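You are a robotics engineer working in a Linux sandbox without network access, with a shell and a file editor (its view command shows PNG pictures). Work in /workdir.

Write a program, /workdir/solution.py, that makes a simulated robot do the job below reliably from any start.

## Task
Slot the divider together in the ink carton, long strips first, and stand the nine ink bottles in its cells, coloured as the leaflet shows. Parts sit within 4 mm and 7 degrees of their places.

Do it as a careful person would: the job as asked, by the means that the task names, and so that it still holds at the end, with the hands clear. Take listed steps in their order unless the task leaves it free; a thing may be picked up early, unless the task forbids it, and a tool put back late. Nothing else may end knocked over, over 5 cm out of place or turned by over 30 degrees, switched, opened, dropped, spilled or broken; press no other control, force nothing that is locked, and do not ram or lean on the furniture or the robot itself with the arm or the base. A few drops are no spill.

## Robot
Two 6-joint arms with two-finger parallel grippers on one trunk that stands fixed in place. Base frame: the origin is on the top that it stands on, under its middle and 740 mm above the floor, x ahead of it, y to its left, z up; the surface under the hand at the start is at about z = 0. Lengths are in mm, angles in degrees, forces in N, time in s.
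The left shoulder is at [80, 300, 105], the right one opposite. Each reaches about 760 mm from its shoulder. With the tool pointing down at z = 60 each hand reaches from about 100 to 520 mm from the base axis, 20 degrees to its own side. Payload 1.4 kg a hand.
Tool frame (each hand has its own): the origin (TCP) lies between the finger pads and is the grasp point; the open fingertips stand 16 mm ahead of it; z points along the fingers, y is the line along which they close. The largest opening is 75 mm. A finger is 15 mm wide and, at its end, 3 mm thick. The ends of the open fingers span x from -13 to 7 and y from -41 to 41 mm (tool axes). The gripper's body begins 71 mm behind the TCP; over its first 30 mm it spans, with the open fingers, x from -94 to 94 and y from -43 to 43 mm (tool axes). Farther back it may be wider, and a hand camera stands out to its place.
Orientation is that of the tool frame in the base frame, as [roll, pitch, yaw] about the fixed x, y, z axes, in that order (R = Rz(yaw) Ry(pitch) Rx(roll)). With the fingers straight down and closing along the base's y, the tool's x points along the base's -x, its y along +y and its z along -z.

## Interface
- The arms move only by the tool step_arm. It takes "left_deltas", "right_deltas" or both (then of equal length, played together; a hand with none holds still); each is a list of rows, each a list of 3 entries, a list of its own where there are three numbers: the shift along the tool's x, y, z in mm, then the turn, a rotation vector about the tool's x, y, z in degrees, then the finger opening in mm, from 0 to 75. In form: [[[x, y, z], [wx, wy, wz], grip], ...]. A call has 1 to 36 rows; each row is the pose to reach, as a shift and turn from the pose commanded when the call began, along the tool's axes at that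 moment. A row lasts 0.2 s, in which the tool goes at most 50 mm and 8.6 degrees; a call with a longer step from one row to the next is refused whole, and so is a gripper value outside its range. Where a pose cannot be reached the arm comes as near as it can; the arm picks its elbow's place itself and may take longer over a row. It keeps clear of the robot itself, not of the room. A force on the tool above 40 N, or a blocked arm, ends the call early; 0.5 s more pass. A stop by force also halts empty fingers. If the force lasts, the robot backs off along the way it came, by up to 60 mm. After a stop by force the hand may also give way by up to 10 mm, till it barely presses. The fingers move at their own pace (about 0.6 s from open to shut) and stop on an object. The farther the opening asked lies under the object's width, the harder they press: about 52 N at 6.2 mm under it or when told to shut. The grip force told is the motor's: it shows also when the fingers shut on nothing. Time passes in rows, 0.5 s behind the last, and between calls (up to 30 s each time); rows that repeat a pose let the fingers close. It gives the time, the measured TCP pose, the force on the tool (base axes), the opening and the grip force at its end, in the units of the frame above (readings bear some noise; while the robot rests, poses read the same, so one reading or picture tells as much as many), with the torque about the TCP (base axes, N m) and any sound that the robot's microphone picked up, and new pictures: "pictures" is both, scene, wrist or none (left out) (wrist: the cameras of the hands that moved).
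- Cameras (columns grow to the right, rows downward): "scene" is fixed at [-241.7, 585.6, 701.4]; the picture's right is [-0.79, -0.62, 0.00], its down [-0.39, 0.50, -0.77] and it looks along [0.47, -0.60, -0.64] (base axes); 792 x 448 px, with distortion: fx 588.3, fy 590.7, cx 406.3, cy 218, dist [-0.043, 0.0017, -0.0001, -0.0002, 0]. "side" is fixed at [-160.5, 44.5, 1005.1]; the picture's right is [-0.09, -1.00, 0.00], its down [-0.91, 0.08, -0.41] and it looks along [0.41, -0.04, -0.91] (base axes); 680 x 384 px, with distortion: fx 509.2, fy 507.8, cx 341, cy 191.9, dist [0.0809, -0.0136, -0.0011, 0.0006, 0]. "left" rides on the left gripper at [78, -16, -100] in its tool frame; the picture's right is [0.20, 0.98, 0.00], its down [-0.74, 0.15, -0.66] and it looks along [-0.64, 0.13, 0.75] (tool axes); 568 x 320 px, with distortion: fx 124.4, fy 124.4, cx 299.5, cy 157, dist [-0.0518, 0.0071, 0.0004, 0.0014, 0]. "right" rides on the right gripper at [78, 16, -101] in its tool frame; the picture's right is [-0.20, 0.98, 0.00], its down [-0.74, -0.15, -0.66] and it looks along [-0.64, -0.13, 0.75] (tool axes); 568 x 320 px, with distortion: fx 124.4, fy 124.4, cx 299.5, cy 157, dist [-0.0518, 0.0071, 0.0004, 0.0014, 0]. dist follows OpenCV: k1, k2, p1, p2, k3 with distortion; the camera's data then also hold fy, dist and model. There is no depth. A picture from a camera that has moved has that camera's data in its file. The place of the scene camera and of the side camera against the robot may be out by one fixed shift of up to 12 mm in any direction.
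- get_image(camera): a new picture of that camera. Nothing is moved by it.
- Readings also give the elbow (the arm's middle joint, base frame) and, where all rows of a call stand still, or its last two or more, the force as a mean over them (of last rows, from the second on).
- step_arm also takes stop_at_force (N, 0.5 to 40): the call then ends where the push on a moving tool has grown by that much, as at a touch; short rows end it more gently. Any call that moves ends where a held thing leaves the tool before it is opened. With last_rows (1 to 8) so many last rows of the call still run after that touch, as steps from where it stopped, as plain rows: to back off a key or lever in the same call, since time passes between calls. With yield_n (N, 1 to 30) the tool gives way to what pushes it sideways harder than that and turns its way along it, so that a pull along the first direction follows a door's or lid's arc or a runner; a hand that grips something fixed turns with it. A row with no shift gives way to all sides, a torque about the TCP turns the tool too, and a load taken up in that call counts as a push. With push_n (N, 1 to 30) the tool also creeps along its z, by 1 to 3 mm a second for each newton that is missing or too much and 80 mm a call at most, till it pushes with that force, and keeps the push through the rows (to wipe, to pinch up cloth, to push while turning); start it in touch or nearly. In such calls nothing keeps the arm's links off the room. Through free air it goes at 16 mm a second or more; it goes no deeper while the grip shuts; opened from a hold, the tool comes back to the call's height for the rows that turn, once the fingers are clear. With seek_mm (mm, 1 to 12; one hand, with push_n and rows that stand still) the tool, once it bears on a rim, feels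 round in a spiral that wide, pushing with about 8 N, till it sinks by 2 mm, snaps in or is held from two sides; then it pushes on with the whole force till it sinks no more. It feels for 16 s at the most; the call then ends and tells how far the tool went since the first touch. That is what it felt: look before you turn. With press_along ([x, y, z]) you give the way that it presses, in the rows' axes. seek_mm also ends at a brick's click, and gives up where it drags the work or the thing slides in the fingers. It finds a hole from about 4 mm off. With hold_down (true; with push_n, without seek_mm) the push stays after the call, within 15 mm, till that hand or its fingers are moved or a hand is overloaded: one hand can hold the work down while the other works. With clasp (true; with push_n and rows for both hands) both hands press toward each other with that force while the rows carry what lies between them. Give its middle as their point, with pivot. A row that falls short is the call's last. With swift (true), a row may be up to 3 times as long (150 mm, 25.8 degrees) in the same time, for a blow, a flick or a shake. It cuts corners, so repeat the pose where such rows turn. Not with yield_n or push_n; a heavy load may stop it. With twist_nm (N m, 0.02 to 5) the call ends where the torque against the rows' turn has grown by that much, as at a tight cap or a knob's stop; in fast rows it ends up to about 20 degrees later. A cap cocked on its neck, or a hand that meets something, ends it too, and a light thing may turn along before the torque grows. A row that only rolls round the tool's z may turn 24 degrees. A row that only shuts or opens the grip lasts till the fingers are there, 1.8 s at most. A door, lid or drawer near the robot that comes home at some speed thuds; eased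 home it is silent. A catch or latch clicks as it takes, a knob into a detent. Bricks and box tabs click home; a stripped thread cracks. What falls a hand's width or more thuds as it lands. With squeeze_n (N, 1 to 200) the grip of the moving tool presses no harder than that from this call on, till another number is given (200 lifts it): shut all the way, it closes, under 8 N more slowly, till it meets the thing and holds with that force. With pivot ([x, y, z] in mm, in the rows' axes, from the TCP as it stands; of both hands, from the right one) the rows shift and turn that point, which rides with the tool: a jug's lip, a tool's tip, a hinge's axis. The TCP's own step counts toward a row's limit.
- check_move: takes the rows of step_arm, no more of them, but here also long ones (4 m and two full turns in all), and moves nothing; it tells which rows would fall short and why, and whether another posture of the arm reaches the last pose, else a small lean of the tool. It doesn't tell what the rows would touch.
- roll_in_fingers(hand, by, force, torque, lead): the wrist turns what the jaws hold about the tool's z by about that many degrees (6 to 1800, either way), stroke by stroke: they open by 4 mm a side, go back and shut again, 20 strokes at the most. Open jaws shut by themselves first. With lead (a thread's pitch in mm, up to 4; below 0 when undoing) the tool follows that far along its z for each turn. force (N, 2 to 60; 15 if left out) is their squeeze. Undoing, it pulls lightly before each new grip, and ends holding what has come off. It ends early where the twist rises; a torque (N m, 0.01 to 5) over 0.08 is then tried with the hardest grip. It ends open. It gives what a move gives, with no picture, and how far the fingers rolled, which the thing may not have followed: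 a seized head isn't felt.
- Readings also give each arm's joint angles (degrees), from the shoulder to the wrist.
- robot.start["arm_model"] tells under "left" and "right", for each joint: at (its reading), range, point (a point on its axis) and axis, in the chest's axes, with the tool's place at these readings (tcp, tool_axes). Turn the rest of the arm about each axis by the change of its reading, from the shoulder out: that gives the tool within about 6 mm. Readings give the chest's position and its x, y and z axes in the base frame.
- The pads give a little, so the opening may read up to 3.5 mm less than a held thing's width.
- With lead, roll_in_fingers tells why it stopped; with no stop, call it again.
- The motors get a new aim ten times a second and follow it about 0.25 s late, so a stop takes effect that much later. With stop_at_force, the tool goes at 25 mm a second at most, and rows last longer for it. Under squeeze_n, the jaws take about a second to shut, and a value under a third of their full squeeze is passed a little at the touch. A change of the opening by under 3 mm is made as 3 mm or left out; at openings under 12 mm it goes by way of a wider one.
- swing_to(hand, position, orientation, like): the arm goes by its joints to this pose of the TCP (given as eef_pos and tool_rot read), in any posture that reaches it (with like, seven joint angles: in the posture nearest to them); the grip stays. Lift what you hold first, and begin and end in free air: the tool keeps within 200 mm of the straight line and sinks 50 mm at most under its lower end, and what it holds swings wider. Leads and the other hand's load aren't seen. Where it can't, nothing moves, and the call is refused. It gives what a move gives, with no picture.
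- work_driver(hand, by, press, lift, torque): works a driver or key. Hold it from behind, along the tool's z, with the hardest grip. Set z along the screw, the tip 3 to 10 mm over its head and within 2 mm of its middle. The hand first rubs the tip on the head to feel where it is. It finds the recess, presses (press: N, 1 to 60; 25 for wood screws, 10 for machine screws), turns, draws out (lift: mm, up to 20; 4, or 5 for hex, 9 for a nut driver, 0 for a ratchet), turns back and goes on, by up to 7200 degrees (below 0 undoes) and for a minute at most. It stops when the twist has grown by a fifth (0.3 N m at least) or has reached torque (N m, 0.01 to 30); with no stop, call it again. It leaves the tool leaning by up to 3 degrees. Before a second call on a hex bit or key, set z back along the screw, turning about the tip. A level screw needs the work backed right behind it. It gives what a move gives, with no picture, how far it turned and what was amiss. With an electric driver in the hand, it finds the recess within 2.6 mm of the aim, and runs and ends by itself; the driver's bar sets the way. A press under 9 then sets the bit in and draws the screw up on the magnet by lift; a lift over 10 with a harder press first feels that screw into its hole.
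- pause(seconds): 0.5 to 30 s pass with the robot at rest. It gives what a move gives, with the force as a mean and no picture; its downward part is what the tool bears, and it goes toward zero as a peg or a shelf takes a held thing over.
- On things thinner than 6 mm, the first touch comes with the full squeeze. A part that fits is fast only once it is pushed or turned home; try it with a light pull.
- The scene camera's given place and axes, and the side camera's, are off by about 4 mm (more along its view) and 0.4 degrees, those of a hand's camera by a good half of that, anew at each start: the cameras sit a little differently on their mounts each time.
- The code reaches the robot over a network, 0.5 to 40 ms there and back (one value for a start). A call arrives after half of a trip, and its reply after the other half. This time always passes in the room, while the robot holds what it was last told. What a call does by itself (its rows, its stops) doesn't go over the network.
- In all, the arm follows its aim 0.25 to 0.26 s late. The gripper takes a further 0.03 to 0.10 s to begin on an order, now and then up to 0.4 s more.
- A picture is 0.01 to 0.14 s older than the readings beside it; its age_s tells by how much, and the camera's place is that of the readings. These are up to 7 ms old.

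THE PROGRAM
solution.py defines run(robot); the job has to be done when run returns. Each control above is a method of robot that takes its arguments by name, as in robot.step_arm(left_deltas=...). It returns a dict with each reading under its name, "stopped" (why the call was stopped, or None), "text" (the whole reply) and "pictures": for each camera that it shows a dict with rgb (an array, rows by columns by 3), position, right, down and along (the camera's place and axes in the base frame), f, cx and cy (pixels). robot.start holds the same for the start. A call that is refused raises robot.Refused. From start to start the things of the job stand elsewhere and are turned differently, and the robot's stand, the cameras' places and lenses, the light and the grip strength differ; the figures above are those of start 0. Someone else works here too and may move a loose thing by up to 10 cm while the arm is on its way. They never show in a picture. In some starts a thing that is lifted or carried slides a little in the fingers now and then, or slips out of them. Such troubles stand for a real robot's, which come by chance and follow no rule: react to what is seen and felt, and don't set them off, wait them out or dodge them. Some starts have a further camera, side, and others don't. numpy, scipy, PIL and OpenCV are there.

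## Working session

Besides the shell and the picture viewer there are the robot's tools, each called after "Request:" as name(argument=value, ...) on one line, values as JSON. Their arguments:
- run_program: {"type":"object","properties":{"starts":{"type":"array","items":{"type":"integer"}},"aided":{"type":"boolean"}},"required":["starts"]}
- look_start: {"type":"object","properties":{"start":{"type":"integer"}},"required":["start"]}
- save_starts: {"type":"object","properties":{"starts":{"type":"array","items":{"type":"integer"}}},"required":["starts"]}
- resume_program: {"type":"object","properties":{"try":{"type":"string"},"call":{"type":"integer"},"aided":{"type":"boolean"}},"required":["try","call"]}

Start 0 reads:
time_s: 0.0
left_eef_pos: [397.9, 294.4, 116.5]
left_tool_rot: [-179.3, -0.6, -179.7]
left_wrist_force: [-0.2, -1.0, -0.6]
left_moment: [-0.02, 0.0, 0.01]
left_grip_width: 75.0
left_grasp_force: 0.1
left_joint angles: [0.5, 25.2, 0.0, 75.7, 79.6, 89.3, 0.8]
left_elbow: [193.1, 299.0, 344.0]
right_eef_pos: [398.4, -294.4, 123.2]
right_tool_rot: [179.3, -0.8, 179.8]
right_wrist_force: [0.0, -0.3, 0.2]
right_moment: [-0.02, 0.03, -0.01]
right_grip_width: 75.0
right_grasp_force: 0.0
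right_joint angles: [0.5, 25.7, 0.0, 73.6, 81.6, 89.3, 0.7]
right_elbow: [194.1, -299.1, 343.2]
chest position: [-0.1, 0.2, 105.0]
chest axes: [[1.0, 0.0, 0.0], [0.0, 1.0, 0.0], [0.0, 0.0, 1.0]]
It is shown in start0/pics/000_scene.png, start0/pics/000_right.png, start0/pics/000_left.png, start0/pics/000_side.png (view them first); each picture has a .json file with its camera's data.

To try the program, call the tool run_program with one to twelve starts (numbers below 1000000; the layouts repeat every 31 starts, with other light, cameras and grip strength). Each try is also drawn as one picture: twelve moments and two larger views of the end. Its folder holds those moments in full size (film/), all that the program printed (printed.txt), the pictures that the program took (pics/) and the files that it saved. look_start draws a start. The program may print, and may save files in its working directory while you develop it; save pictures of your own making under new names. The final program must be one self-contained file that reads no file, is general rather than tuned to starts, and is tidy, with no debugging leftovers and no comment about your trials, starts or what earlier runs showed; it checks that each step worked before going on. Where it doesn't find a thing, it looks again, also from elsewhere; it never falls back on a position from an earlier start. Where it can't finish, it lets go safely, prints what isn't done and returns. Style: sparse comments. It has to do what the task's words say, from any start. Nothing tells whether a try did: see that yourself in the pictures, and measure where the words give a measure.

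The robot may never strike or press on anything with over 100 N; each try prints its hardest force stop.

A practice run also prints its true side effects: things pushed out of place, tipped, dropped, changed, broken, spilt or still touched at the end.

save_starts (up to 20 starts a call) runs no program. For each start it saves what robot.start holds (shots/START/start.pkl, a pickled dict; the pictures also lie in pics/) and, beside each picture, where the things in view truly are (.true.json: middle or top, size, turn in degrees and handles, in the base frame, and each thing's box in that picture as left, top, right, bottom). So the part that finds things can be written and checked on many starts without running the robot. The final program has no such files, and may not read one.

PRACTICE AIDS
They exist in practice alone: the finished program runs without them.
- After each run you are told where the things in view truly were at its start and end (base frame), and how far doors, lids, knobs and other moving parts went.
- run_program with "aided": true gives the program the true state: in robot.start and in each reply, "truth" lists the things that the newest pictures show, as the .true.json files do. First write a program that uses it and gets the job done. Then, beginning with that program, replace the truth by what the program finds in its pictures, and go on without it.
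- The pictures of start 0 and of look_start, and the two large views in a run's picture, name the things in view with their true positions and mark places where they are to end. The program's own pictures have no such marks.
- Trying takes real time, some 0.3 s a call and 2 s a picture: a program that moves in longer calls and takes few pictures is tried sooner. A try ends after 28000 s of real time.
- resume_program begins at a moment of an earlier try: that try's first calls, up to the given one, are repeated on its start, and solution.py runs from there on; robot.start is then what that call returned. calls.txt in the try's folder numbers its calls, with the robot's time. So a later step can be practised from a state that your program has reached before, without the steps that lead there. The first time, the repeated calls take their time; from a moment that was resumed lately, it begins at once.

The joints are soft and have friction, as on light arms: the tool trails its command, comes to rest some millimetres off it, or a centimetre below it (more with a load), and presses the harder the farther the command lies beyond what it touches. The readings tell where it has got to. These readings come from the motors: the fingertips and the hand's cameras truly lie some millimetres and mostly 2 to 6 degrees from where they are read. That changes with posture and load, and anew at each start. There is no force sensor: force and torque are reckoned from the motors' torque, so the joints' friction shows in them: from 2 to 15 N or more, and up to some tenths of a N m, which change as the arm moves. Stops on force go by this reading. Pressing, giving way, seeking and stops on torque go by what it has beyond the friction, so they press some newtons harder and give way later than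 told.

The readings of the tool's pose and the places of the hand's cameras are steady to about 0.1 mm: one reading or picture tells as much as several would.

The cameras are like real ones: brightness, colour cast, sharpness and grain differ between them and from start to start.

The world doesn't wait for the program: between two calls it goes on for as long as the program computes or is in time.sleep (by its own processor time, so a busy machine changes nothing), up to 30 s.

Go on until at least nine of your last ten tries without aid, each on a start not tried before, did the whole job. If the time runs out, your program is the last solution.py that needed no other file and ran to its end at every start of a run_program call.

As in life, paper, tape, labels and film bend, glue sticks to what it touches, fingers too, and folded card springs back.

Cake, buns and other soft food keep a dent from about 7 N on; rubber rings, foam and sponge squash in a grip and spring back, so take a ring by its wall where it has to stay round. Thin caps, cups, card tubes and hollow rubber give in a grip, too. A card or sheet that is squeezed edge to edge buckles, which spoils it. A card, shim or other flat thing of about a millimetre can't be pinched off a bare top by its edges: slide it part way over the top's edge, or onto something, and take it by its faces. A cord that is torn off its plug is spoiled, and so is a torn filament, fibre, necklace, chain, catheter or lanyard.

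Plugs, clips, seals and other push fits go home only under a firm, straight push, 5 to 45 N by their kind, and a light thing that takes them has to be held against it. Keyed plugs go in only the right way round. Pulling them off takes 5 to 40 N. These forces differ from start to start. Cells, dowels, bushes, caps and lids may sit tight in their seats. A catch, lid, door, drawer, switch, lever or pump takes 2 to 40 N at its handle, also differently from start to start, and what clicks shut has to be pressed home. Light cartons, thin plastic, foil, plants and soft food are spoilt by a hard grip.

```bash
cd /workdir; ls -laR . | head -50; cat start0/pics/*.json; nproc; free -g; python3 -c "import numpy, scipy, cv2, PIL; print(numpy.__version__, scipy.__version__, cv2.__version__, PIL.__version__)"; python3 --version
```

```text
.:
total 16
drwxr-xr-x  4 agent agent 4096 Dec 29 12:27 .
drwxr-xr-x 22 root  root  4096 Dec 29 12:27 ..
drwxr-xr-x  2 agent agent 4096 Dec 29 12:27 pics
drwxr-xr-x  3 agent agent 4096 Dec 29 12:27 start0

./pics:
total 8
drwxr-xr-x 2 agent agent 4096 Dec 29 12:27 .
drwxr-xr-x 4 agent agent 4096 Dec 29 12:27 ..

./start0:
total 12
drwxr-xr-x 3 agent agent 4096 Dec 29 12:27 .
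drwxr-xr-x 4 agent agent 4096 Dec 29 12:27 ..
drwxr-xr-x 2 agent agent 4096 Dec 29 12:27 pics

./start0/pics:
total 1452
drwxr-xr-x 2 agent agent   4096 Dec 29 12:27 .
drwxr-xr-x 3 agent agent   4096 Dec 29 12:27 ..
-rw-r--r-- 1 agent agent    271 Jan  1  1970 000_left.json
-rw-r--r-- 1 agent agent 240893 Jan  1  1970 000_left.png
-rw-r--r-- 1 agent agent    275 Jan  1  1970 000_right.json
-rw-r--r-- 1 agent agent 254706 Jan  1  1970 000_right.png
-rw-r--r-- 1 agent agent    276 Jan  1  1970 000_scene.json
-rw-r--r-- 1 agent agent 567488 Jan  1  1970 000_scene.png
-rw-r--r-- 1 agent agent    274 Jan  1  1970 000_side.json
-rw-r--r-- 1 agent agent 391608 Jan  1  1970 000_side.png
{"position": [322.5, 277.4, 217.6], "right": [-0.2083, 0.978, -0.0107], "down": [0.7434, 0.1655, 0.648], "along": [0.6356, 0.127, -0.7615], "f": 124.4, "cx": 299.5, "cy": 157.0, "fy": 124.4, "dist": [-0.0518, 0.0071, 0.0004, 0.0014, 0], "model": "radial", "age_s": 0.043}{"position": [321.7, -279.8, 225.6], "right": [0.2055, 0.9787, 0.0093], "down": [0.7463, -0.1628, 0.6454], "along": [0.6331, -0.1257, -0.7638], "f": 124.4, "cx": 299.5, "cy": 157.0, "fy": 124.4, "dist": [-0.0518, 0.0071, 0.0004, 0.0014, 0], "model": "radial", "age_s": 0.015}{"position": [-241.7, 585.6, 701.4], "right": [-0.7877, -0.6161, 0.0], "down": [-0.3946, 0.5045, -0.7679], "along": [0.4731, -0.6049, -0.6405], "f": 588.3, "cx": 406.3, "cy": 218.0, "fy": 590.7, "dist": [-0.043, 0.0017, -0.0001, -0.0002, 0], "model": "radial", "age_s": 0.107}{"position": [-160.5, 44.5, 1005.1], "right": [-0.0889, -0.996, 0.0], "down": [-0.9071, 0.081, -0.4131], "along": [0.4115, -0.0367, -0.9107], "f": 509.2, "cx": 341.0, "cy": 191.9, "fy": 507.8, "dist": [0.0809, -0.0136, -0.0011, 0.0006, 0], "model": "radial", "age_s": 0.058}2
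               total        used        free      shared  buff/cache   available
Mem:               3           0           3           0           0           3
Swap:              0           0           0
2.3.5 1.16.1 4.12.0 12.3.0
Python 3.13.15
```

View /workdir/start0/pics/000_scene.png

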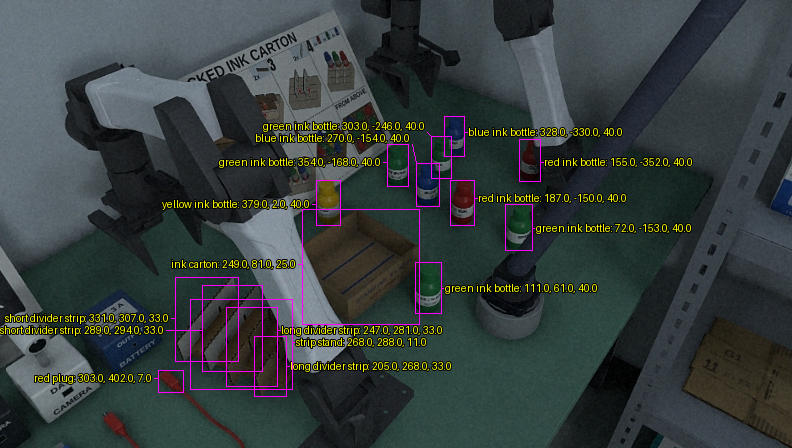

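View /workdir/start0/pics/000_side.png

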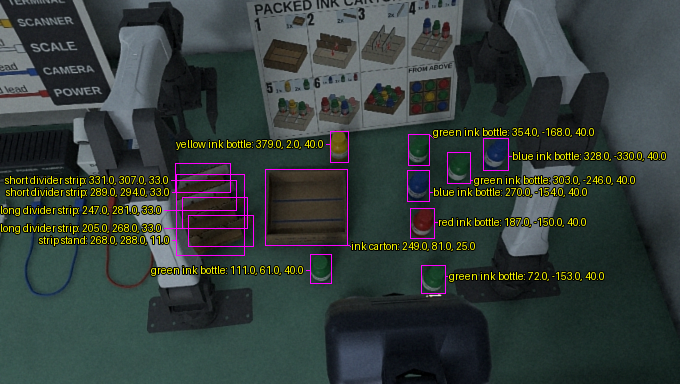

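View /workdir/start0/pics/000_left.png

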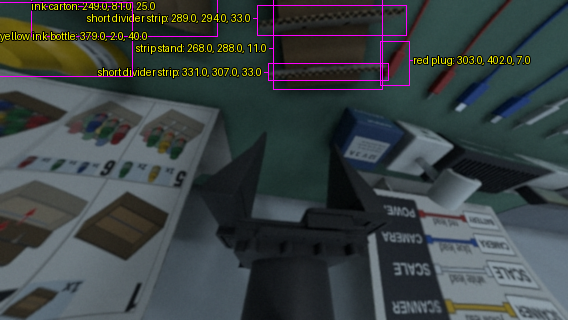

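View /workdir/start0/pics/000_right.png

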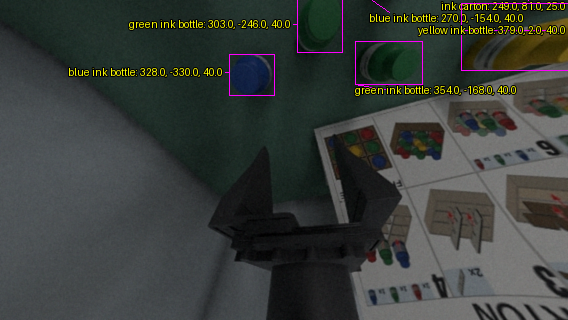

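Request:
save_starts(starts=[0,1,2,3,4,5,6,7,8,9,10,11,12,13,14,15,16,17,18,19])

```text
shots/0: start.pkl, pics/000_scene.true.json, pics/000_right.true.json, pics/000_left.true.json, pics/000_side.true.json
shots/1: start.pkl, pics/000_scene.true.json, pics/000_right.true.json, pics/000_left.true.json, pics/000_side.true.json
shots/2: start.pkl, pics/000_scene.true.json, pics/000_right.true.json, pics/000_left.true.json, pics/000_side.true.json
shots/3: start.pkl, pics/000_scene.true.json, pics/000_right.true.json, pics/000_left.true.json, pics/000_side.true.json
shots/4: start.pkl, pics/000_scene.true.json, pics/000_right.true.json, pics/000_left.true.json, pics/000_side.true.json
shots/5: start.pkl, pics/000_scene.true.json, pics/000_right.true.json, pics/000_left.true.json, pics/000_side.true.json
shots/6: start.pkl, pics/000_scene.true.json, pics/000_right.true.json, pics/000_left.true.json, pics/000_side.true.json
shots/7: start.pkl, pics/000_scene.true.json, pics/000_right.true.json, pics/000_left.true.json, pics/000_side.true.json
shots/8: start.pkl, pics/000_scene.true.json, pics/000_right.true.json, pics/000_left.true.json, pics/000_side.true.json
shots/9: start.pkl, pics/000_scene.true.json, pics/000_right.true.json, pics/000_left.true.json, pics/000_side.true.json
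shots/10: start.pkl, pics/000_scene.true.json, pics/000_right.true.json, pics/000_left.true.json, pics/000_side.true.json
shots/11: start.pkl, pics/000_scene.true.json, pics/000_right.true.json, pics/000_left.true.json, pics/000_side.true.json
shots/12: start.pkl, pics/000_scene.true.json, pics/000_right.true.json, pics/000_left.true.json, pics/000_side.true.json
shots/13: start.pkl, pics/000_scene.true.json, pics/000_right.true.json, pics/000_left.true.json, pics/000_side.true.json
shots/14: start.pkl, pics/000_scene.true.json, pics/000_right.true.json, pics/000_left.true.json, pics/000_side.true.json
shots/15: start.pkl, pics/000_scene.true.json, pics/000_right.true.json, pics/000_left.true.json, pics/000_side.true.json
shots/16: start.pkl, pics/000_scene.true.json, pics/000_right.true.json, pics/000_left.true.json, pics/000_side.true.json
shots/17: start.pkl, pics/000_scene.true.json, pics/000_right.true.json, pics/000_left.true.json, pics/000_side.true.json
shots/18: start.pkl, pics/000_scene.true.json, pics/000_right.true.json, pics/000_left.true.json, pics/000_side.true.json
shots/19: start.pkl, pics/000_scene.true.json, pics/000_right.true.json, pics/000_left.true.json, pics/000_side.true.json
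```

```bash
cd /workdir; ls -la shots/0 shots/0/pics; cat shots/0/pics/000_scene.true.json; echo; python3 -c "
import pickle, numpy as np
d=pickle.load(open('shots/0/start.pkl','rb'))
for k,v in d.items():
    if k=='pictures':
        for c,p in v.items():
            print(c,{kk:(vv.shape if hasattr(vv,'shape') and kk=='rgb' else vv) for kk,vv in p.items()})
    else: print(k,repr(v))
"
```

```text
shots/0:
total 2888
drwxr-xr-x  3 agent agent    4096 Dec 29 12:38 .
drwxr-xr-x 22 agent agent    4096 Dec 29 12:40 ..
drwxr-xr-x  2 agent agent    4096 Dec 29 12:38 pics
-rw-r--r--  1 agent agent 2943813 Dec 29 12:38 start.pkl

shots/0/pics:
total 1484
drwxr-xr-x 2 agent agent   4096 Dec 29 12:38 .
drwxr-xr-x 3 agent agent   4096 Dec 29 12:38 ..
-rw-r--r-- 1 agent agent    271 Jan  1  1970 000_left.json
-rw-r--r-- 1 agent agent 240323 Jan  1  1970 000_left.png
-rw-r--r-- 1 agent agent   2454 Jan  1  1970 000_left.true.json
-rw-r--r-- 1 agent agent    275 Jan  1  1970 000_right.json
-rw-r--r-- 1 agent agent 261857 Jan  1  1970 000_right.png
-rw-r--r-- 1 agent agent   2457 Jan  1  1970 000_right.true.json
-rw-r--r-- 1 agent agent    276 Jan  1  1970 000_scene.json
-rw-r--r-- 1 agent agent 581506 Jan  1  1970 000_scene.png
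-rw-r--r-- 1 agent agent   2757 Jan  1  1970 000_scene.true.json
-rw-r--r-- 1 agent agent    274 Jan  1  1970 000_side.json
-rw-r--r-- 1 agent agent 392632 Jan  1  1970 000_side.png
-rw-r--r-- 1 agent agent   2699 Jan  1  1970 000_side.true.json
{"time_s": 0.0, "things": [{"name": "ink carton", "centre": [249.0, 81.0, 25.0], "size": [163.0, 145.0, 50.0], "yaw": -94.0, "tilt": 0, "foot_top_z": [0.0, 50.0], "box": [302, 209, 419, 324]}, {"name": "long divider strip", "centre": [205.0, 268.0, 33.0], "size": [153.0, 4.0, 42.0], "yaw": -73.0, "tilt": 0, "foot_top_z": [12.0, 54.0], "box": [254, 336, 286, 396]}, {"name": "short divider strip", "centre": [289.0, 294.0, 33.0], "size": [135.0, 4.0, 42.0], "yaw": -73.0, "tilt": 0, "foot_top_z": [12.0, 54.0], "box": [202, 285, 262, 371]}, {"name": "long divider strip", "centre": [247.0, 281.0, 33.0], "size": [153.0, 4.0, 42.0], "yaw": -73.0, "tilt": 0, "foot_top_z": [12.0, 54.0], "box": [226, 307, 277, 386]}, {"name": "short divider strip", "centre": [331.0, 307.0, 33.0], "size": [135.0, 4.0, 42.0], "yaw": -73.0, "tilt": 0, "foot_top_z": [12.0, 54.0], "box": [175, 277, 238, 361]}, {"name": "red ink bottle", "centre": [155.0, -352.0, 40.0], "size": [40.0, 40.0, 79.0], "yaw": 166.0, "tilt": 0, "foot_top_z": [0.0, 79.0], "box": [519, 139, 540, 181]}, {"name": "green ink bottle", "centre": [111.0, 61.0, 40.0], "size": [40.0, 40.0, 79.0], "yaw": -39.0, "tilt": 0, "foot_top_z": [0.0, 79.0], "box": [415, 262, 441, 313]}, {"name": "blue ink bottle", "centre": [270.0, -154.0, 40.0], "size": [40.0, 40.0, 79.0], "yaw": 172.0, "tilt": 0, "foot_top_z": [0.0, 79.0], "box": [416, 163, 439, 206]}, {"name": "green ink bottle", "centre": [354.0, -168.0, 40.0], "size": [40.0, 40.0, 79.0], "yaw": -59.0, "tilt": 0, "foot_top_z": [0.0, 79.0], "box": [387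, 144, 408, 186]}, {"name": "yellow ink bottle", "centre": [379.0, 2.0, 40.0], "size": [40.0, 40.0, 79.0], "yaw": 78.0, "tilt": 0, "foot_top_z": [0.0, 79.0], "box": [316, 180, 340, 225]}, {"name": "green ink bottle", "centre": [72.0, -153.0, 40.0], "size": [40.0, 40.0, 79.0], "yaw": -4.0, "tilt": 0, "foot_top_z": [0.0, 79.0], "box": [505, 204, 532, 250]}, {"name": "blue ink bottle", "centre": [328.0, -330.0, 40.0], "size": [40.0, 40.0, 79.0], "yaw": 88.0, "tilt": 0, "foot_top_z": [0.0, 79.0], "box": [444, 116, 464, 156]}, {"name": "green ink bottle", "centre": [303.0, -246.0, 40.0], "size": [40.0, 40.0, 79.0], "yaw": -103.0, "tilt": 0, "foot_top_z": [0.0, 79.0], "box": [431, 136, 451, 178]}, {"name": "red ink bottle", "centre": [187.0, -150.0, 40.0], "size": [40.0, 40.0, 79.0], "yaw": -90.0, "tilt": 0, "foot_top_z": [0.0, 79.0], "box": [450, 180, 474, 225]}, {"name": "strip stand", "centre": [268.0, 288.0, 11.0], "size": [100.0, 170.0, 22.0], "yaw": -73.0, "tilt": 0, "foot_top_z": [0.0, 22.0], "box": [190, 299, 292, 389]}, {"name": "red plug", "centre": [303.0, 402.0, 7.0], "size": [13.0, 13.0, 50.0], "yaw": -90.0, "tilt": 90, "foot_top_z": [0.0, 13.0], "box": [158, 370, 183, 392]}]}
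stopped None
text 'time_s: 0.0\nleft_eef_pos: [397.9, 294.4, 116.5]\nleft_tool_rot: [-179.3, -0.6, -179.7]\nleft_wrist_force: [-0.2, -1.0, -0.6]\nleft_moment: [-0.02, 0.0, 0.01]\nleft_grip_width: 75.0\nleft_grasp_force: 0.1\nleft_joint angles: [0.5, 25.2, 0.0, 75.7, 79.6, 89.3, 0.8]\nleft_elbow: [193.1, 299.0, 344.0]\nright_eef_pos: [398.4, -294.4, 123.2]\nright_tool_rot: [179.3, -0.8, 179.8]\nright_wrist_force: [0.0, -0.3, 0.2]\nright_moment: [-0.02, 0.03, -0.01]\nright_grip_width: 75.0\nright_grasp_force: 0.0\nright_joint angles: [0.5, 25.7, 0.0, 73.6, 81.6, 89.3, 0.7]\nright_elbow: [194.1, -299.1, 343.2]\nchest position: [-0.1, 0.2, 105.0]\nchest axes: [[1.0, 0.0, 0.0], [0.0, 1.0, 0.0], [0.0, 0.0, 1.0]]'
time_s 0.0
left_eef_pos [397.9, 294.4, 116.5]
left_tool_rot [-179.3, -0.6, -179.7]
left_wrist_force [-0.2, -1.0, -0.6]
left_moment [-0.02, 0.0, 0.01]
left_grip_width 75.0
left_grasp_force 0.1
left_joint angles [0.5, 25.2, 0.0, 75.7, 79.6, 89.3, 0.8]
left_elbow [193.1, 299.0, 344.0]
right_eef_pos [398.4, -294.4, 123.2]
right_tool_rot [179.3, -0.8, 179.8]
right_wrist_force [0.0, -0.3, 0.2]
right_moment [-0.02, 0.03, -0.01]
right_grip_width 75.0
right_grasp_force 0.0
right_joint angles [0.5, 25.7, 0.0, 73.6, 81.6, 89.3, 0.7]
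right_elbow [194.1, -299.1, 343.2]
chest position [-0.1, 0.2, 105.0]
chest axes [[1.0, 0.0, 0.0], [0.0, 1.0, 0.0], [0.0, 0.0, 1.0]]
scene {'position': array([-241.7,  585.6,  701.4]), 'right': array([-0.7877, -0.6161,  0.    ]), 'down': array([-0.3946,  0.5045, -0.7679]), 'along': array([ 0.4731, -0.6049, -0.6405]), 'f': 588.3, 'cx': 406.3, 'cy': 218.0, 'fy': 590.7, 'dist': array([-0.043 ,  0.0017, -0.0001, -0.0002,  0.    ]), 'model': 'radial', 'age_s': 0.107, 'rgb': (448, 792, 3)}
right {'position': array([ 321.7, -279.8,  225.6]), 'right': array([0.2055, 0.9787, 0.0093]), 'down': array([ 0.7463, -0.1628,  0.6454]), 'along': array([ 0.6331, -0.1257, -0.7638]), 'f': 124.4, 'cx': 299.5, 'cy': 157.0, 'fy': 124.4, 'dist': array([-0.0518,  0.0071,  0.0004,  0.0014,  0.    ]), 'model': 'radial', 'age_s': 0.015, 'rgb': (320, 568, 3)}
left {'position': array([322.5, 277.4, 217.6]), 'right': array([-0.2083,  0.978 , -0.0107]), 'down': array([0.7434, 0.1655, 0.648 ]), 'along': array([ 0.6356,  0.127 , -0.7615]), 'f': 124.4, 'cx': 299.5, 'cy': 157.0, 'fy': 124.4, 'dist': array([-0.0518,  0.0071,  0.0004,  0.0014,  0.    ]), 'model': 'radial', 'age_s': 0.043, 'rgb': (320, 568, 3)}
side {'position': array([-160.5,   44.5, 1005.1]), 'right': array([-0.0889, -0.996 ,  0.    ]), 'down': array([-0.9071,  0.081 , -0.4131]), 'along': array([ 0.4115, -0.0367, -0.9107]), 'f': 509.2, 'cx': 341.0, 'cy': 191.9, 'fy': 507.8, 'dist': array([ 0.0809, -0.0136, -0.0011,  0.0006,  0.    ]), 'model': 'radial', 'age_s': 0.058, 'rgb': (384, 680, 3)}
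arm_model {'left': {'at': [0.51, 25.23, 0.0, 75.72, 79.62, 89.27, 0.78], 'range': [[-148.0, 173.0], [-88.0, 118.0], [0.0, 0.0], [2.0, 175.0], [-88.0, 88.0], [2.0, 178.0], [-118.0, 118.0]], 'point': [[60.0, 300.0, -40.9], [80.0, 299.8, 0.0], [80.0, 299.8, 0.0], [192.5, 298.8, 238.8], [444.5, 296.6, 251.2], [483.2, 296.2, 176.8], [443.4, 296.1, 141.9]], 'axis': [[0.0, 0.0, -1.0], [0.0089, 1.0, 0.0], [0.0, 0.0, 0.0], [0.0089, 1.0, 0.0], [0.0089, 1.0, 0.0], [0.9999, -0.0089, -0.0101], [0.0102, 0.0127, 0.9999]], 'slides': [False, False, False, False, False, False, False], 'tcp': [398.0, 294.3, 11.4], 'tool_axes': [[-0.9999, -0.0047, 0.0103], [-0.0049, 0.9999, -0.0126], [-0.0102, -0.0127, -0.9999]]}, 'right': {'at': [0.5, 25.68, 0.0, 73.57, 81.56, 89.3, 0.69], 'range': [[-148.0, 173.0], [-88.0, 118.0], [0.0, 0.0], [2.0, 175.0], [-88.0, 88.0], [2.0, 178.0], [-118.0, 118.0]], 'point': [[60.0, -300.0, -40.9], [80.0, -299.8, 0.0], [80.0, -299.8, 0.0], [194.4, -298.8, 238.0], [445.8, -296.6, 257.8], [484.3, -296.3, 183.3], [444.3, -296.2, 148.6]], 'axis': [[0.0, 0.0, 1.0], [-0.0088, 1.0, 0.0], [0.0, 0.0, 0.0], [-0.0088, 1.0, 0.0], [-0.0088, 1.0, 0.0], [-0.9999, -0.0088, 0.0141], [-0.0142, 0.0121, -0.9998]], 'slides': [False, False, False, False, False, False, False], 'tcp': [398.4, -294.4, 18.2], 'tool_axes': [[-0.9999, 0.0032, 0.0142], [0.0034, 0.9999, 0.0121], [-0.0142, 0.0121, -0.9998]]}}
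```

Request:
save_starts(starts=[20,21,22,23,24,25,26,27,28,29,30])

```text
shots/20: start.pkl, pics/000_scene.true.json, pics/000_right.true.json, pics/000_left.true.json, pics/000_side.true.json
shots/21: start.pkl, pics/000_scene.true.json, pics/000_right.true.json, pics/000_left.true.json, pics/000_side.true.json
shots/22: start.pkl, pics/000_scene.true.json, pics/000_right.true.json, pics/000_left.true.json, pics/000_side.true.json
shots/23: start.pkl, pics/000_scene.true.json, pics/000_right.true.json, pics/000_left.true.json, pics/000_side.true.json
shots/24: start.pkl, pics/000_scene.true.json, pics/000_right.true.json, pics/000_left.true.json, pics/000_side.true.json
shots/25: start.pkl, pics/000_scene.true.json, pics/000_right.true.json, pics/000_left.true.json, pics/000_side.true.json
shots/26: start.pkl, pics/000_scene.true.json, pics/000_right.true.json, pics/000_left.true.json, pics/000_side.true.json
shots/27: start.pkl, pics/000_scene.true.json, pics/000_right.true.json, pics/000_left.true.json, pics/000_side.true.json
shots/28: start.pkl, pics/000_scene.true.json, pics/000_right.true.json, pics/000_left.true.json, pics/000_side.true.json
shots/29: start.pkl, pics/000_scene.true.json, pics/000_right.true.json, pics/000_left.true.json, pics/000_side.true.json
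shots/30: start.pkl, pics/000_scene.true.json, pics/000_right.true.json, pics/000_left.true.json, pics/000_side.true.json
```

```bash
cd /workdir; cat > tools_summary.py <<'E'
import pickle, json, numpy as np, glob, os
for s in range(31):
    if not os.path.exists(f'shots/{s}/start.pkl'): continue
    d=pickle.load(open(f'shots/{s}/start.pkl','rb'))
    th={}
    for f in glob.glob(f'shots/{s}/pics/*.true.json'):
        for t in json.load(open(f))['things']:
            th[(t['name'],tuple(t['centre']))]=t
    print('==',s,list(d['pictures']), 'L',d['left_eef_pos'],'R',d['right_eef_pos'])
    for c,p in d['pictures'].items():
        print('   ',c,p['rgb'].shape,p['position'],p['along'],p['f'],p['cx'],p['cy'],p['dist'],p['model'])
    for k in sorted(th):
        t=th[k]; print('      ',t['name'],t['centre'],t['size'],t['yaw'],t['foot_top_z'])
E
python3 tools_summary.py | head -150
```

```text
== 0 ['scene', 'right', 'left', 'side'] L [397.9, 294.4, 116.5] R [398.4, -294.4, 123.2]
    scene (448, 792, 3) [-241.7  585.6  701.4] [ 0.4731 -0.6049 -0.6405] 588.3 406.3 218.0 [-0.043   0.0017 -0.0001 -0.0002  0.    ] radial
    right (320, 568, 3) [ 321.7 -279.8  225.6] [ 0.6331 -0.1257 -0.7638] 124.4 299.5 157.0 [-0.0518  0.0071  0.0004  0.0014  0.    ] radial
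    left (320, 568, 3) [322.5 277.4 217.6] [ 0.6356  0.127  -0.7615] 124.4 299.5 157.0 [-0.0518  0.0071  0.0004  0.0014  0.    ] radial
    side (384, 680, 3) [-160.5   44.5 1005.1] [ 0.4115 -0.0367 -0.9107] 509.2 341.0 191.9 [ 0.0809 -0.0136 -0.0011  0.0006  0.    ] radial
       blue ink bottle [270.0, -154.0, 40.0] [40.0, 40.0, 79.0] 172.0 [0.0, 79.0]
       blue ink bottle [328.0, -330.0, 40.0] [40.0, 40.0, 79.0] 88.0 [0.0, 79.0]
       green ink bottle [72.0, -153.0, 40.0] [40.0, 40.0, 79.0] -4.0 [0.0, 79.0]
       green ink bottle [111.0, 61.0, 40.0] [40.0, 40.0, 79.0] -39.0 [0.0, 79.0]
       green ink bottle [303.0, -246.0, 40.0] [40.0, 40.0, 79.0] -103.0 [0.0, 79.0]
       green ink bottle [354.0, -168.0, 40.0] [40.0, 40.0, 79.0] -59.0 [0.0, 79.0]
       ink carton [249.0, 81.0, 25.0] [163.0, 145.0, 50.0] -94.0 [0.0, 50.0]
       long divider strip [205.0, 268.0, 33.0] [153.0, 4.0, 42.0] -73.0 [12.0, 54.0]
       long divider strip [247.0, 281.0, 33.0] [153.0, 4.0, 42.0] -73.0 [12.0, 54.0]
       red ink bottle [155.0, -352.0, 40.0] [40.0, 40.0, 79.0] 166.0 [0.0, 79.0]
       red ink bottle [187.0, -150.0, 40.0] [40.0, 40.0, 79.0] -90.0 [0.0, 79.0]
       red plug [303.0, 402.0, 7.0] [13.0, 13.0, 50.0] -90.0 [0.0, 13.0]
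       short divider strip [289.0, 294.0, 33.0] [135.0, 4.0, 42.0] -73.0 [12.0, 54.0]
       short divider strip [331.0, 307.0, 33.0] [135.0, 4.0, 42.0] -73.0 [12.0, 54.0]
       strip stand [268.0, 288.0, 11.0] [100.0, 170.0, 22.0] -73.0 [0.0, 22.0]
       yellow ink bottle [379.0, 2.0, 40.0] [40.0, 40.0, 79.0] 78.0 [0.0, 79.0]
== 1 ['scene', 'right', 'left', 'side'] L [397.9, 295.1, 129.3] R [397.6, -294.9, 123.1]
    scene (448, 792, 3) [ 278.9  759.2 1100.3] [-0.0627 -0.5866 -0.8074] 588.3 406.3 218.0 [-0.043   0.0017 -0.0001 -0.0002  0.    ] radial
    right (320, 568, 3) [ 321.3 -279.1  224.8] [ 0.6327 -0.1284 -0.7637] 124.4 299.5 157.0 [-0.0518  0.0071  0.0004  0.0014  0.    ] radial
    left (320, 568, 3) [322.  281.2 230.8] [ 0.6333  0.1306 -0.7628] 124.4 299.5 157.0 [-0.0518  0.0071  0.0004  0.0014  0.    ] radial
    side (384, 680, 3) [  52.7  -90.1 1042.6] [ 0.1264  0.091  -0.9878] 405.5 341.0 191.9 [ 0.0809 -0.0136 -0.0011  0.0006  0.    ] radial
       blue ink bottle [158.0, -391.0, 40.0] [40.0, 40.0, 79.0] -130.0 [0.0, 79.0]
       blue ink bottle [264.0, -213.0, 40.0] [40.0, 40.0, 79.0] 127.0 [0.0, 79.0]
       green ink bottle [91.0, 23.0, 40.0] [40.0, 40.0, 79.0] 9.0 [0.0, 79.0]
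       green ink bottle [168.0, -167.0, 40.0] [40.0, 40.0, 79.0] 152.0 [0.0, 79.0]
       green ink bottle [305.0, -289.0, 40.0] [40.0, 40.0, 79.0] 11.0 [0.0, 79.0]
       green ink bottle [390.0, -146.0, 40.0] [40.0, 40.0, 79.0] -114.0 [0.0, 79.0]
       ink carton [290.0, -3.0, 25.0] [163.0, 145.0, 50.0] 27.0 [0.0, 50.0]
       long divider strip [197.0, 271.0, 33.0] [153.0, 4.0, 42.0] -119.0 [12.0, 54.0]
       long divider strip [236.0, 250.0, 33.0] [153.0, 4.0, 42.0] -119.0 [12.0, 54.0]
       red ink bottle [-45.0, -131.0, 40.0] [40.0, 40.0, 79.0] -11.0 [0.0, 79.0]
       red ink bottle [85.0, -171.0, 40.0] [40.0, 40.0, 79.0] -158.0 [0.0, 79.0]
       red plug [303.0, 352.0, 7.0] [13.0, 13.0, 50.0] -90.0 [0.0, 13.0]
       short divider strip [274.0, 228.0, 33.0] [135.0, 4.0, 42.0] -119.0 [12.0, 54.0]
       short divider strip [312.0, 206.0, 33.0] [135.0, 4.0, 42.0] -119.0 [12.0, 54.0]
       strip stand [255.0, 239.0, 11.0] [100.0, 170.0, 22.0] -119.0 [0.0, 22.0]
       yellow ink bottle [439.0, -315.0, 40.0] [40.0, 40.0, 79.0] 65.0 [0.0, 79.0]
== 2 ['scene', 'right', 'left', 'side'] L [397.3, 294.6, 114.2] R [186.4, -629.6, 117.8]
    scene (448, 792, 3) [-314.3  786.5 1479.4] [ 0.3642 -0.5629 -0.7419] 588.3 406.3 218.0 [-0.043   0.0017 -0.0001 -0.0002  0.    ] radial
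    right (320, 568, 3) [ 110.1 -611.3  219.4] [ 0.6343 -0.1479 -0.7588] 124.4 299.5 157.0 [-0.0518  0.0071  0.0004  0.0014  0.    ] radial
    left (320, 568, 3) [321.4 280.7 215.3] [ 0.634   0.1295 -0.7625] 124.4 299.5 157.0 [-0.0518  0.0071  0.0004  0.0014  0.    ] radial
    side (384, 680, 3) [ 257.4  -95.2 1148.6] [ 0.0503 -0.1297 -0.9903] 316.8 341.0 191.9 [ 0.0809 -0.0136 -0.0011  0.0006  0.    ] radial
       blue ink bottle [194.0, -346.0, 40.0] [40.0, 40.0, 79.0] -123.0 [0.0, 79.0]
       blue ink bottle [348.0, -584.0, 40.0] [40.0, 40.0, 79.0] 56.0 [0.0, 79.0]
       blue plug [404.0, 252.0, 7.0] [18.0, 14.0, 53.0] -90.0 [0.0, 14.0]
       blue plug [404.0, 338.0, 7.0] [18.0, 14.0, 53.0] -90.0 [0.0, 14.0]
       green ink bottle [62.0, -505.0, 40.0] [40.0, 40.0, 79.0] 4.0 [0.0, 79.0]
       green ink bottle [309.0, -390.0, 40.0] [40.0, 40.0, 79.0] -170.0 [0.0, 79.0]
       green ink bottle [396.0, -399.0, 40.0] [40.0, 40.0, 79.0] 33.0 [0.0, 79.0]
       green ink bottle [429.0, -512.0, 40.0] [40.0, 40.0, 79.0] -36.0 [0.0, 79.0]
       ink carton [372.0, -244.0, 25.0] [163.0, 145.0, 50.0] -83.0 [0.0, 50.0]
       long divider strip [201.0, -78.0, 33.0] [153.0, 4.0, 42.0] -62.0 [12.0, 54.0]
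       long divider strip [240.0, -57.0, 33.0] [153.0, 4.0, 42.0] -62.0 [12.0, 54.0]
       red ink bottle [332.0, -507.0, 40.0] [40.0, 40.0, 79.0] 102.0 [0.0, 79.0]
       red ink bottle [494.0, -250.0, 40.0] [40.0, 40.0, 79.0] 89.0 [0.0, 79.0]
       short divider strip [279.0, -37.0, 33.0] [135.0, 4.0, 42.0] -62.0 [12.0, 54.0]
       short divider strip [318.0, -16.0, 33.0] [135.0, 4.0, 42.0] -62.0 [12.0, 54.0]
       yellow ink bottle [505.0, -579.0, 40.0] [40.0, 40.0, 79.0] 147.0 [0.0, 79.0]
== 3 ['scene', 'right', 'left', 'side'] L [398.0, 295.0, 115.0] R [186.2, -629.3, 118.2]
    scene (448, 792, 3) [-80.2 498.9 754.3] [ 0.4181 -0.6551 -0.6293] 565.4 406.3 218.0 [-0.043   0.0017 -0.0001 -0.0002  0.    ] radial
    right (320, 568, 3) [ 109.8 -612.1  219.9] [ 0.6329 -0.1453 -0.7604] 124.4 299.5 157.0 [-0.0518  0.0071  0.0004  0.0014  0.    ] radial
    left (320, 568, 3) [323.1 279.3 216.1] [ 0.6347  0.128  -0.7621] 124.4 299.5 157.0 [-0.0518  0.0071  0.0004  0.0014  0.    ] radial
    side (384, 680, 3) [ 422.8  -50.7 1141.7] [-0.1191 -0.2282 -0.9663] 509.2 341.0 191.9 [ 0.0809 -0.0136 -0.0011  0.0006  0.    ] radial
       blue ink bottle [208.0, -359.0, 40.0] [40.0, 40.0, 79.0] -175.0 [0.0, 79.0]
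       blue ink bottle [282.0, -448.0, 40.0] [40.0, 40.0, 79.0] 157.0 [0.0, 79.0]
       blue plug [404.0, 252.0, 7.0] [18.0, 14.0, 53.0] -90.0 [0.0, 14.0]
       blue plug [404.0, 338.0, 7.0] [18.0, 14.0, 53.0] -90.0 [0.0, 14.0]
       green ink bottle [202.0, -462.0, 40.0] [40.0, 40.0, 79.0] 177.0 [0.0, 79.0]
       green ink bottle [337.0, -526.0, 40.0] [40.0, 40.0, 79.0] 3.0 [0.0, 79.0]
       green ink bottle [364.0, -375.0, 40.0] [40.0, 40.0, 79.0] 89.0 [0.0, 79.0]
       green ink bottle [572.0, -566.0, 40.0] [40.0, 40.0, 79.0] -157.0 [0.0, 79.0]
       ink carton [399.0, -240.0, 25.0] [163.0, 145.0, 50.0] 79.0 [0.0, 50.0]
       long divider strip [260.0, -18.0, 33.0] [153.0, 4.0, 42.0] -109.0 [12.0, 54.0]
       long divider strip [302.0, -32.0, 33.0] [153.0, 4.0, 42.0] -109.0 [12.0, 54.0]
       red ink bottle [218.0, -187.0, 40.0] [40.0, 40.0, 79.0] -35.0 [0.0, 79.0]
       red ink bottle [316.0, -599.0, 40.0] [40.0, 40.0, 79.0] 2.0 [0.0, 79.0]
       short divider strip [343.0, -46.0, 33.0] [135.0, 4.0, 42.0] -109.0 [12.0, 54.0]
       short divider strip [385.0, -61.0, 33.0] [135.0, 4.0, 42.0] -109.0 [12.0, 54.0]
       yellow ink bottle [443.0, -452.0, 40.0] [40.0, 40.0, 79.0] 0.0 [0.0, 79.0]
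== 4 ['scene', 'right', 'left', 'side'] L [397.9, 294.4, 114.0] R [186.7, -628.6, 117.8]
    scene (448, 792, 3) [  3.4 478.5 868.8] [ 0.2032 -0.6764 -0.7079] 588.3 406.3 218.0 [-0.043   0.0017 -0.0001 -0.0002  0.    ] radial
    right (320, 568, 3) [ 109.5 -611.1  219.4] [ 0.6326 -0.1469 -0.7604] 124.4 299.5 157.0 [-0.0518  0.0071  0.0004  0.0014  0.    ] radial
    left (320, 568, 3) [320.9 277.7 215.2] [ 0.6343  0.1257 -0.7628] 124.4 299.5 157.0 [-0.0518  0.0071  0.0004  0.0014  0.    ] radial
    side (384, 680, 3) [-126.4   62.3 1432.5] [ 0.3373 -0.1311 -0.9322] 509.2 341.0 191.9 [ 0.0809 -0.0136 -0.0011  0.0006  0.    ] radial
       blue ink bottle [217.0, -319.0, 40.0] [40.0, 40.0, 79.0] -86.0 [0.0, 79.0]
       blue ink bottle [483.0, -561.0, 40.0] [40.0, 40.0, 79.0] 155.0 [0.0, 79.0]
       blue plug [404.0, 252.0, 7.0] [18.0, 14.0, 53.0] -90.0 [0.0, 14.0]
       blue plug [404.0, 338.0, 7.0] [18.0, 14.0, 53.0] -90.0 [0.0, 14.0]
       green ink bottle [147.0, -487.0, 40.0] [40.0, 40.0, 79.0] 117.0 [0.0, 79.0]
       green ink bottle [228.0, -478.0, 40.0] [40.0, 40.0, 79.0] -57.0 [0.0, 79.0]
       green ink bottle [445.0, -375.0, 40.0] [40.0, 40.0, 79.0] 73.0 [0.0, 79.0]
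       green ink bottle [478.0, -179.0, 40.0] [40.0, 40.0, 79.0] 173.0 [0.0, 79.0]
       ink carton [357.0, -236.0, 25.0] [163.0, 145.0, 50.0] -86.0 [0.0, 50.0]
       long divider strip [222.0, -18.0, 33.0] [153.0, 4.0, 42.0] -106.0 [12.0, 54.0]
       long divider strip [264.0, -30.0, 33.0] [153.0, 4.0, 42.0] -106.0 [12.0, 54.0]
       red ink bottle [156.0, -258.0, 40.0] [40.0, 40.0, 79.0] -165.0 [0.0, 79.0]
       red ink bottle [364.0, -506.0, 40.0] [40.0, 40.0, 79.0] 72.0 [0.0, 79.0]
       short divider strip [307.0, -42.0, 33.0] [135.0, 4.0, 42.0] -106.0 [12.0, 54.0]
       short divider strip [349.0, -54.0, 33.0] [135.0, 4.0, 42.0] -106.0 [12.0, 54.0]
       yellow ink bottle [370.0, -426.0, 40.0] [40.0, 40.0, 79.0] 178.0 [0.0, 79.0]
== 5 ['scene', 'right', 'left', 'side'] L [398.0, 294.2, 114.4] R [159.1, -540.1, 127.9]
    scene (448, 792, 3) [ 28.5 513.5 881.1] [ 0.2664 -0.618  -0.7397] 540.1 406.3 218.0 [-0.043   0.0017 -0.0001 -0.0002  0.    ] radial
    right (320, 568, 3) [  81.5 -522.3  229.7] [ 0.6357 -0.1428 -0.7586] 124.4 299.5 157.0 [-0.0518  0.0071  0.0004  0.0014  0.    ] radial
    left (320, 568, 3) [318.9 279.2 215.8] [ 0.6344  0.1276 -0.7624] 124.4 299.5 157.0 [-0.0518  0.0071  0.0004  0.0014  0.    ] radial
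    side (384, 680, 3) [  88.4 -240.  1171.4] [ 0.2246  0.0219 -0.9742] 465.8 341.0 191.9 [ 0.0809 -0.0136 -0.0011  0.0006  0.    ] radial
       blue ink bottle [214.0, -334.0, 40.0] [40.0, 40.0, 79.0] 126.0 [0.0, 79.0]
       blue ink bottle [468.0, -406.0, 40.0] [40.0, 40.0, 79.0] 131.0 [0.0, 79.0]
       blue plug [404.0, 252.0, 7.0] [18.0, 14.0, 53.0] -90.0 [0.0, 14.0]
       blue plug [404.0, 338.0, 7.0] [18.0, 14.0, 53.0] -90.0 [0.0, 14.0]
       green ink bottle [241.0, -33.0, 40.0] [40.0, 40.0, 79.0] 11.0 [0.0, 79.0]
       green ink bottle [296.0, -252.0, 40.0] [40.0, 40.0, 79.0] 172.0 [0.0, 79.0]
       green ink bottle [479.0, -490.0, 40.0] [40.0, 40.0, 79.0] -139.0 [0.0, 79.0]
       green ink bottle [584.0, -593.0, 40.0] [40.0, 40.0, 79.0] -39.0 [0.0, 79.0]
       ink carton [423.0, -256.0, 25.0] [163.0, 145.0, 50.0] -80.0 [0.0, 50.0]
       long divider strip [310.0, -58.0, 33.0] [153.0, 4.0, 42.0] -99.0 [12.0, 54.0]
       long divider strip [354.0, -64.0, 33.0] [153.0, 4.0, 42.0] -99.0 [12.0, 54.0]
       red ink bottle [233.0, -428.0, 40.0] [40.0, 40.0, 79.0] 109.0 [0.0, 79.0]
       red ink bottle [324.0, -575.0, 40.0] [40.0, 40.0, 79.0] -104.0 [0.0, 79.0]
       short divider strip [397.0, -71.0, 33.0] [135.0, 4.0, 42.0] -99.0 [12.0, 54.0]
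       short divider strip [441.0, -78.0, 33.0] [135.0, 4.0, 42.0] -99.0 [12.0, 54.0]
       yellow ink bottle [350.0, -419.0, 40.0] [40.0, 40.0, 79.0] -34.0 [0.0, 79.0]
== 6 ['scene', 'right', 'left', 'side'] L [397.3, 294.6, 114.5] R [398.0, -295.2, 122.1]
    scene (448, 792, 3) [ 527.7 -346.6  876.3] [-0.3174  0.4847 -0.815 ] 516.8 406.3 218.0 [-0.043   0.0017 -0.0001 -0.0002  0.    ] radial
    right (320, 568, 3) [ 321.4 -279.7  224.7] [ 0.6261 -0.1279 -0.7691] 124.4 299.5 157.0 [-0.0518  0.0071  0.0004  0.0014  0.    ] radial
    left (320, 568, 3) [319.6 277.8 215.7] [ 0.6318  0.1282 -0.7645] 124.4 299.5 157.0 [-0.0518  0.0071  0.0004  0.0014  0.    ] radial
    side (384, 680, 3) [ 45.8 600.8 876.1] [ 0.2022 -0.518  -0.8311] 430.7 341.0 191.9 [ 0.0809 -0.0136 -0.0011  0.0006  0.    ] radial
       blue ink bottle [116.0, 160.0, 40.0] [40.0, 40.0, 79.0] 123.0 [0.0, 79.0]
       blue ink bottle [275.0, -45.0, 40.0] [40.0, 40.0, 79.0] 140.0 [0.0, 79.0]
       green ink bottle [81.0, -90.0, 40.0] [40.0, 40.0, 79.0] 24.0 [0.0, 79.0]
       green ink bottle [188.0, 116.0, 40.0] [40.0, 40.0, 79.0] 40.0 [0.0, 79.0]
       green ink bottle [374.0, 20.0, 40.0] [40.0, 40.0, 79.0] 95.0 [0.0, 79.0]
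       green ink bottle [378.0, -106.0, 40.0] [40.0, 40.0, 79.0] -171.0 [0.0, 79.0]
       ink carton [320.0, 184.0, 25.0] [163.0, 145.0, 50.0] -92.0 [0.0, 50.0]
       ink carton leaflet [546.0, 206.0, 133.0] [420.0, 193.0, 265.0] -90.0 [0.0, 265.0]
       long divider strip [276.0, 376.0, 33.0] [153.0, 4.0, 42.0] -99.0 [12.0, 54.0]
       long divider strip [320.0, 369.0, 33.0] [153.0, 4.0, 42.0] -99.0 [12.0, 54.0]
       red ink bottle [182.0, 256.0, 40.0] [40.0, 40.0, 79.0] 111.0 [0.0, 79.0]
       red ink bottle [306.0, -209.0, 40.0] [40.0, 40.0, 79.0] -172.0 [0.0, 79.0]
       short divider strip [363.0, 363.0, 33.0] [135.0, 4.0, 42.0] -99.0 [12.0, 54.0]
       short divider strip [406.0, 356.0, 33.0] [135.0, 4.0, 42.0] -99.0 [12.0, 54.0]
       strip stand [341.0, 366.0, 11.0] [100.0, 170.0, 22.0] -99.0 [0.0, 22.0]
       yellow ink bottle [424.0, -46.0, 40.0] [40.0, 40.0, 79.0] 3.0 [0.0, 79.0]
== 7 ['scene', 'right', 'left', 'side'] L [398.2, 294.9, 119.2] R [397.7, -294.7, 125.7]
    scene (448, 792, 3) [-147.4  505.6  704. ] [ 0.4571 -0.6471 -0.6102] 588.3 406.3 218.0 [-0.043   0.0017 -0.0001 -0.0002  0.    ] radial
    right (320, 568, 3) [ 322.4 -279.6  229. ] [ 0.6224 -0.1311 -0.7717] 124.4 299.5 157.0 [-0.0518  0.0071  0.0004  0.0014  0.    ] radialTraceback (most recent call last):
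  File "/workdir/tools_summary.py", line 13, in <module>
    t=th[k]; print('      ',t['name'],t['centre'],t['size'],t['yaw'],t['foot_top_z'])
             ~~~~~^^^^^^^^^^^^^^^^^^^^^^^^^^^^^^^^^^^^^^^^^^^^^^^^^^^^^^^^^^^^^^^^^^^
BrokenPipeError: [Errno 32] Broken pipe
```

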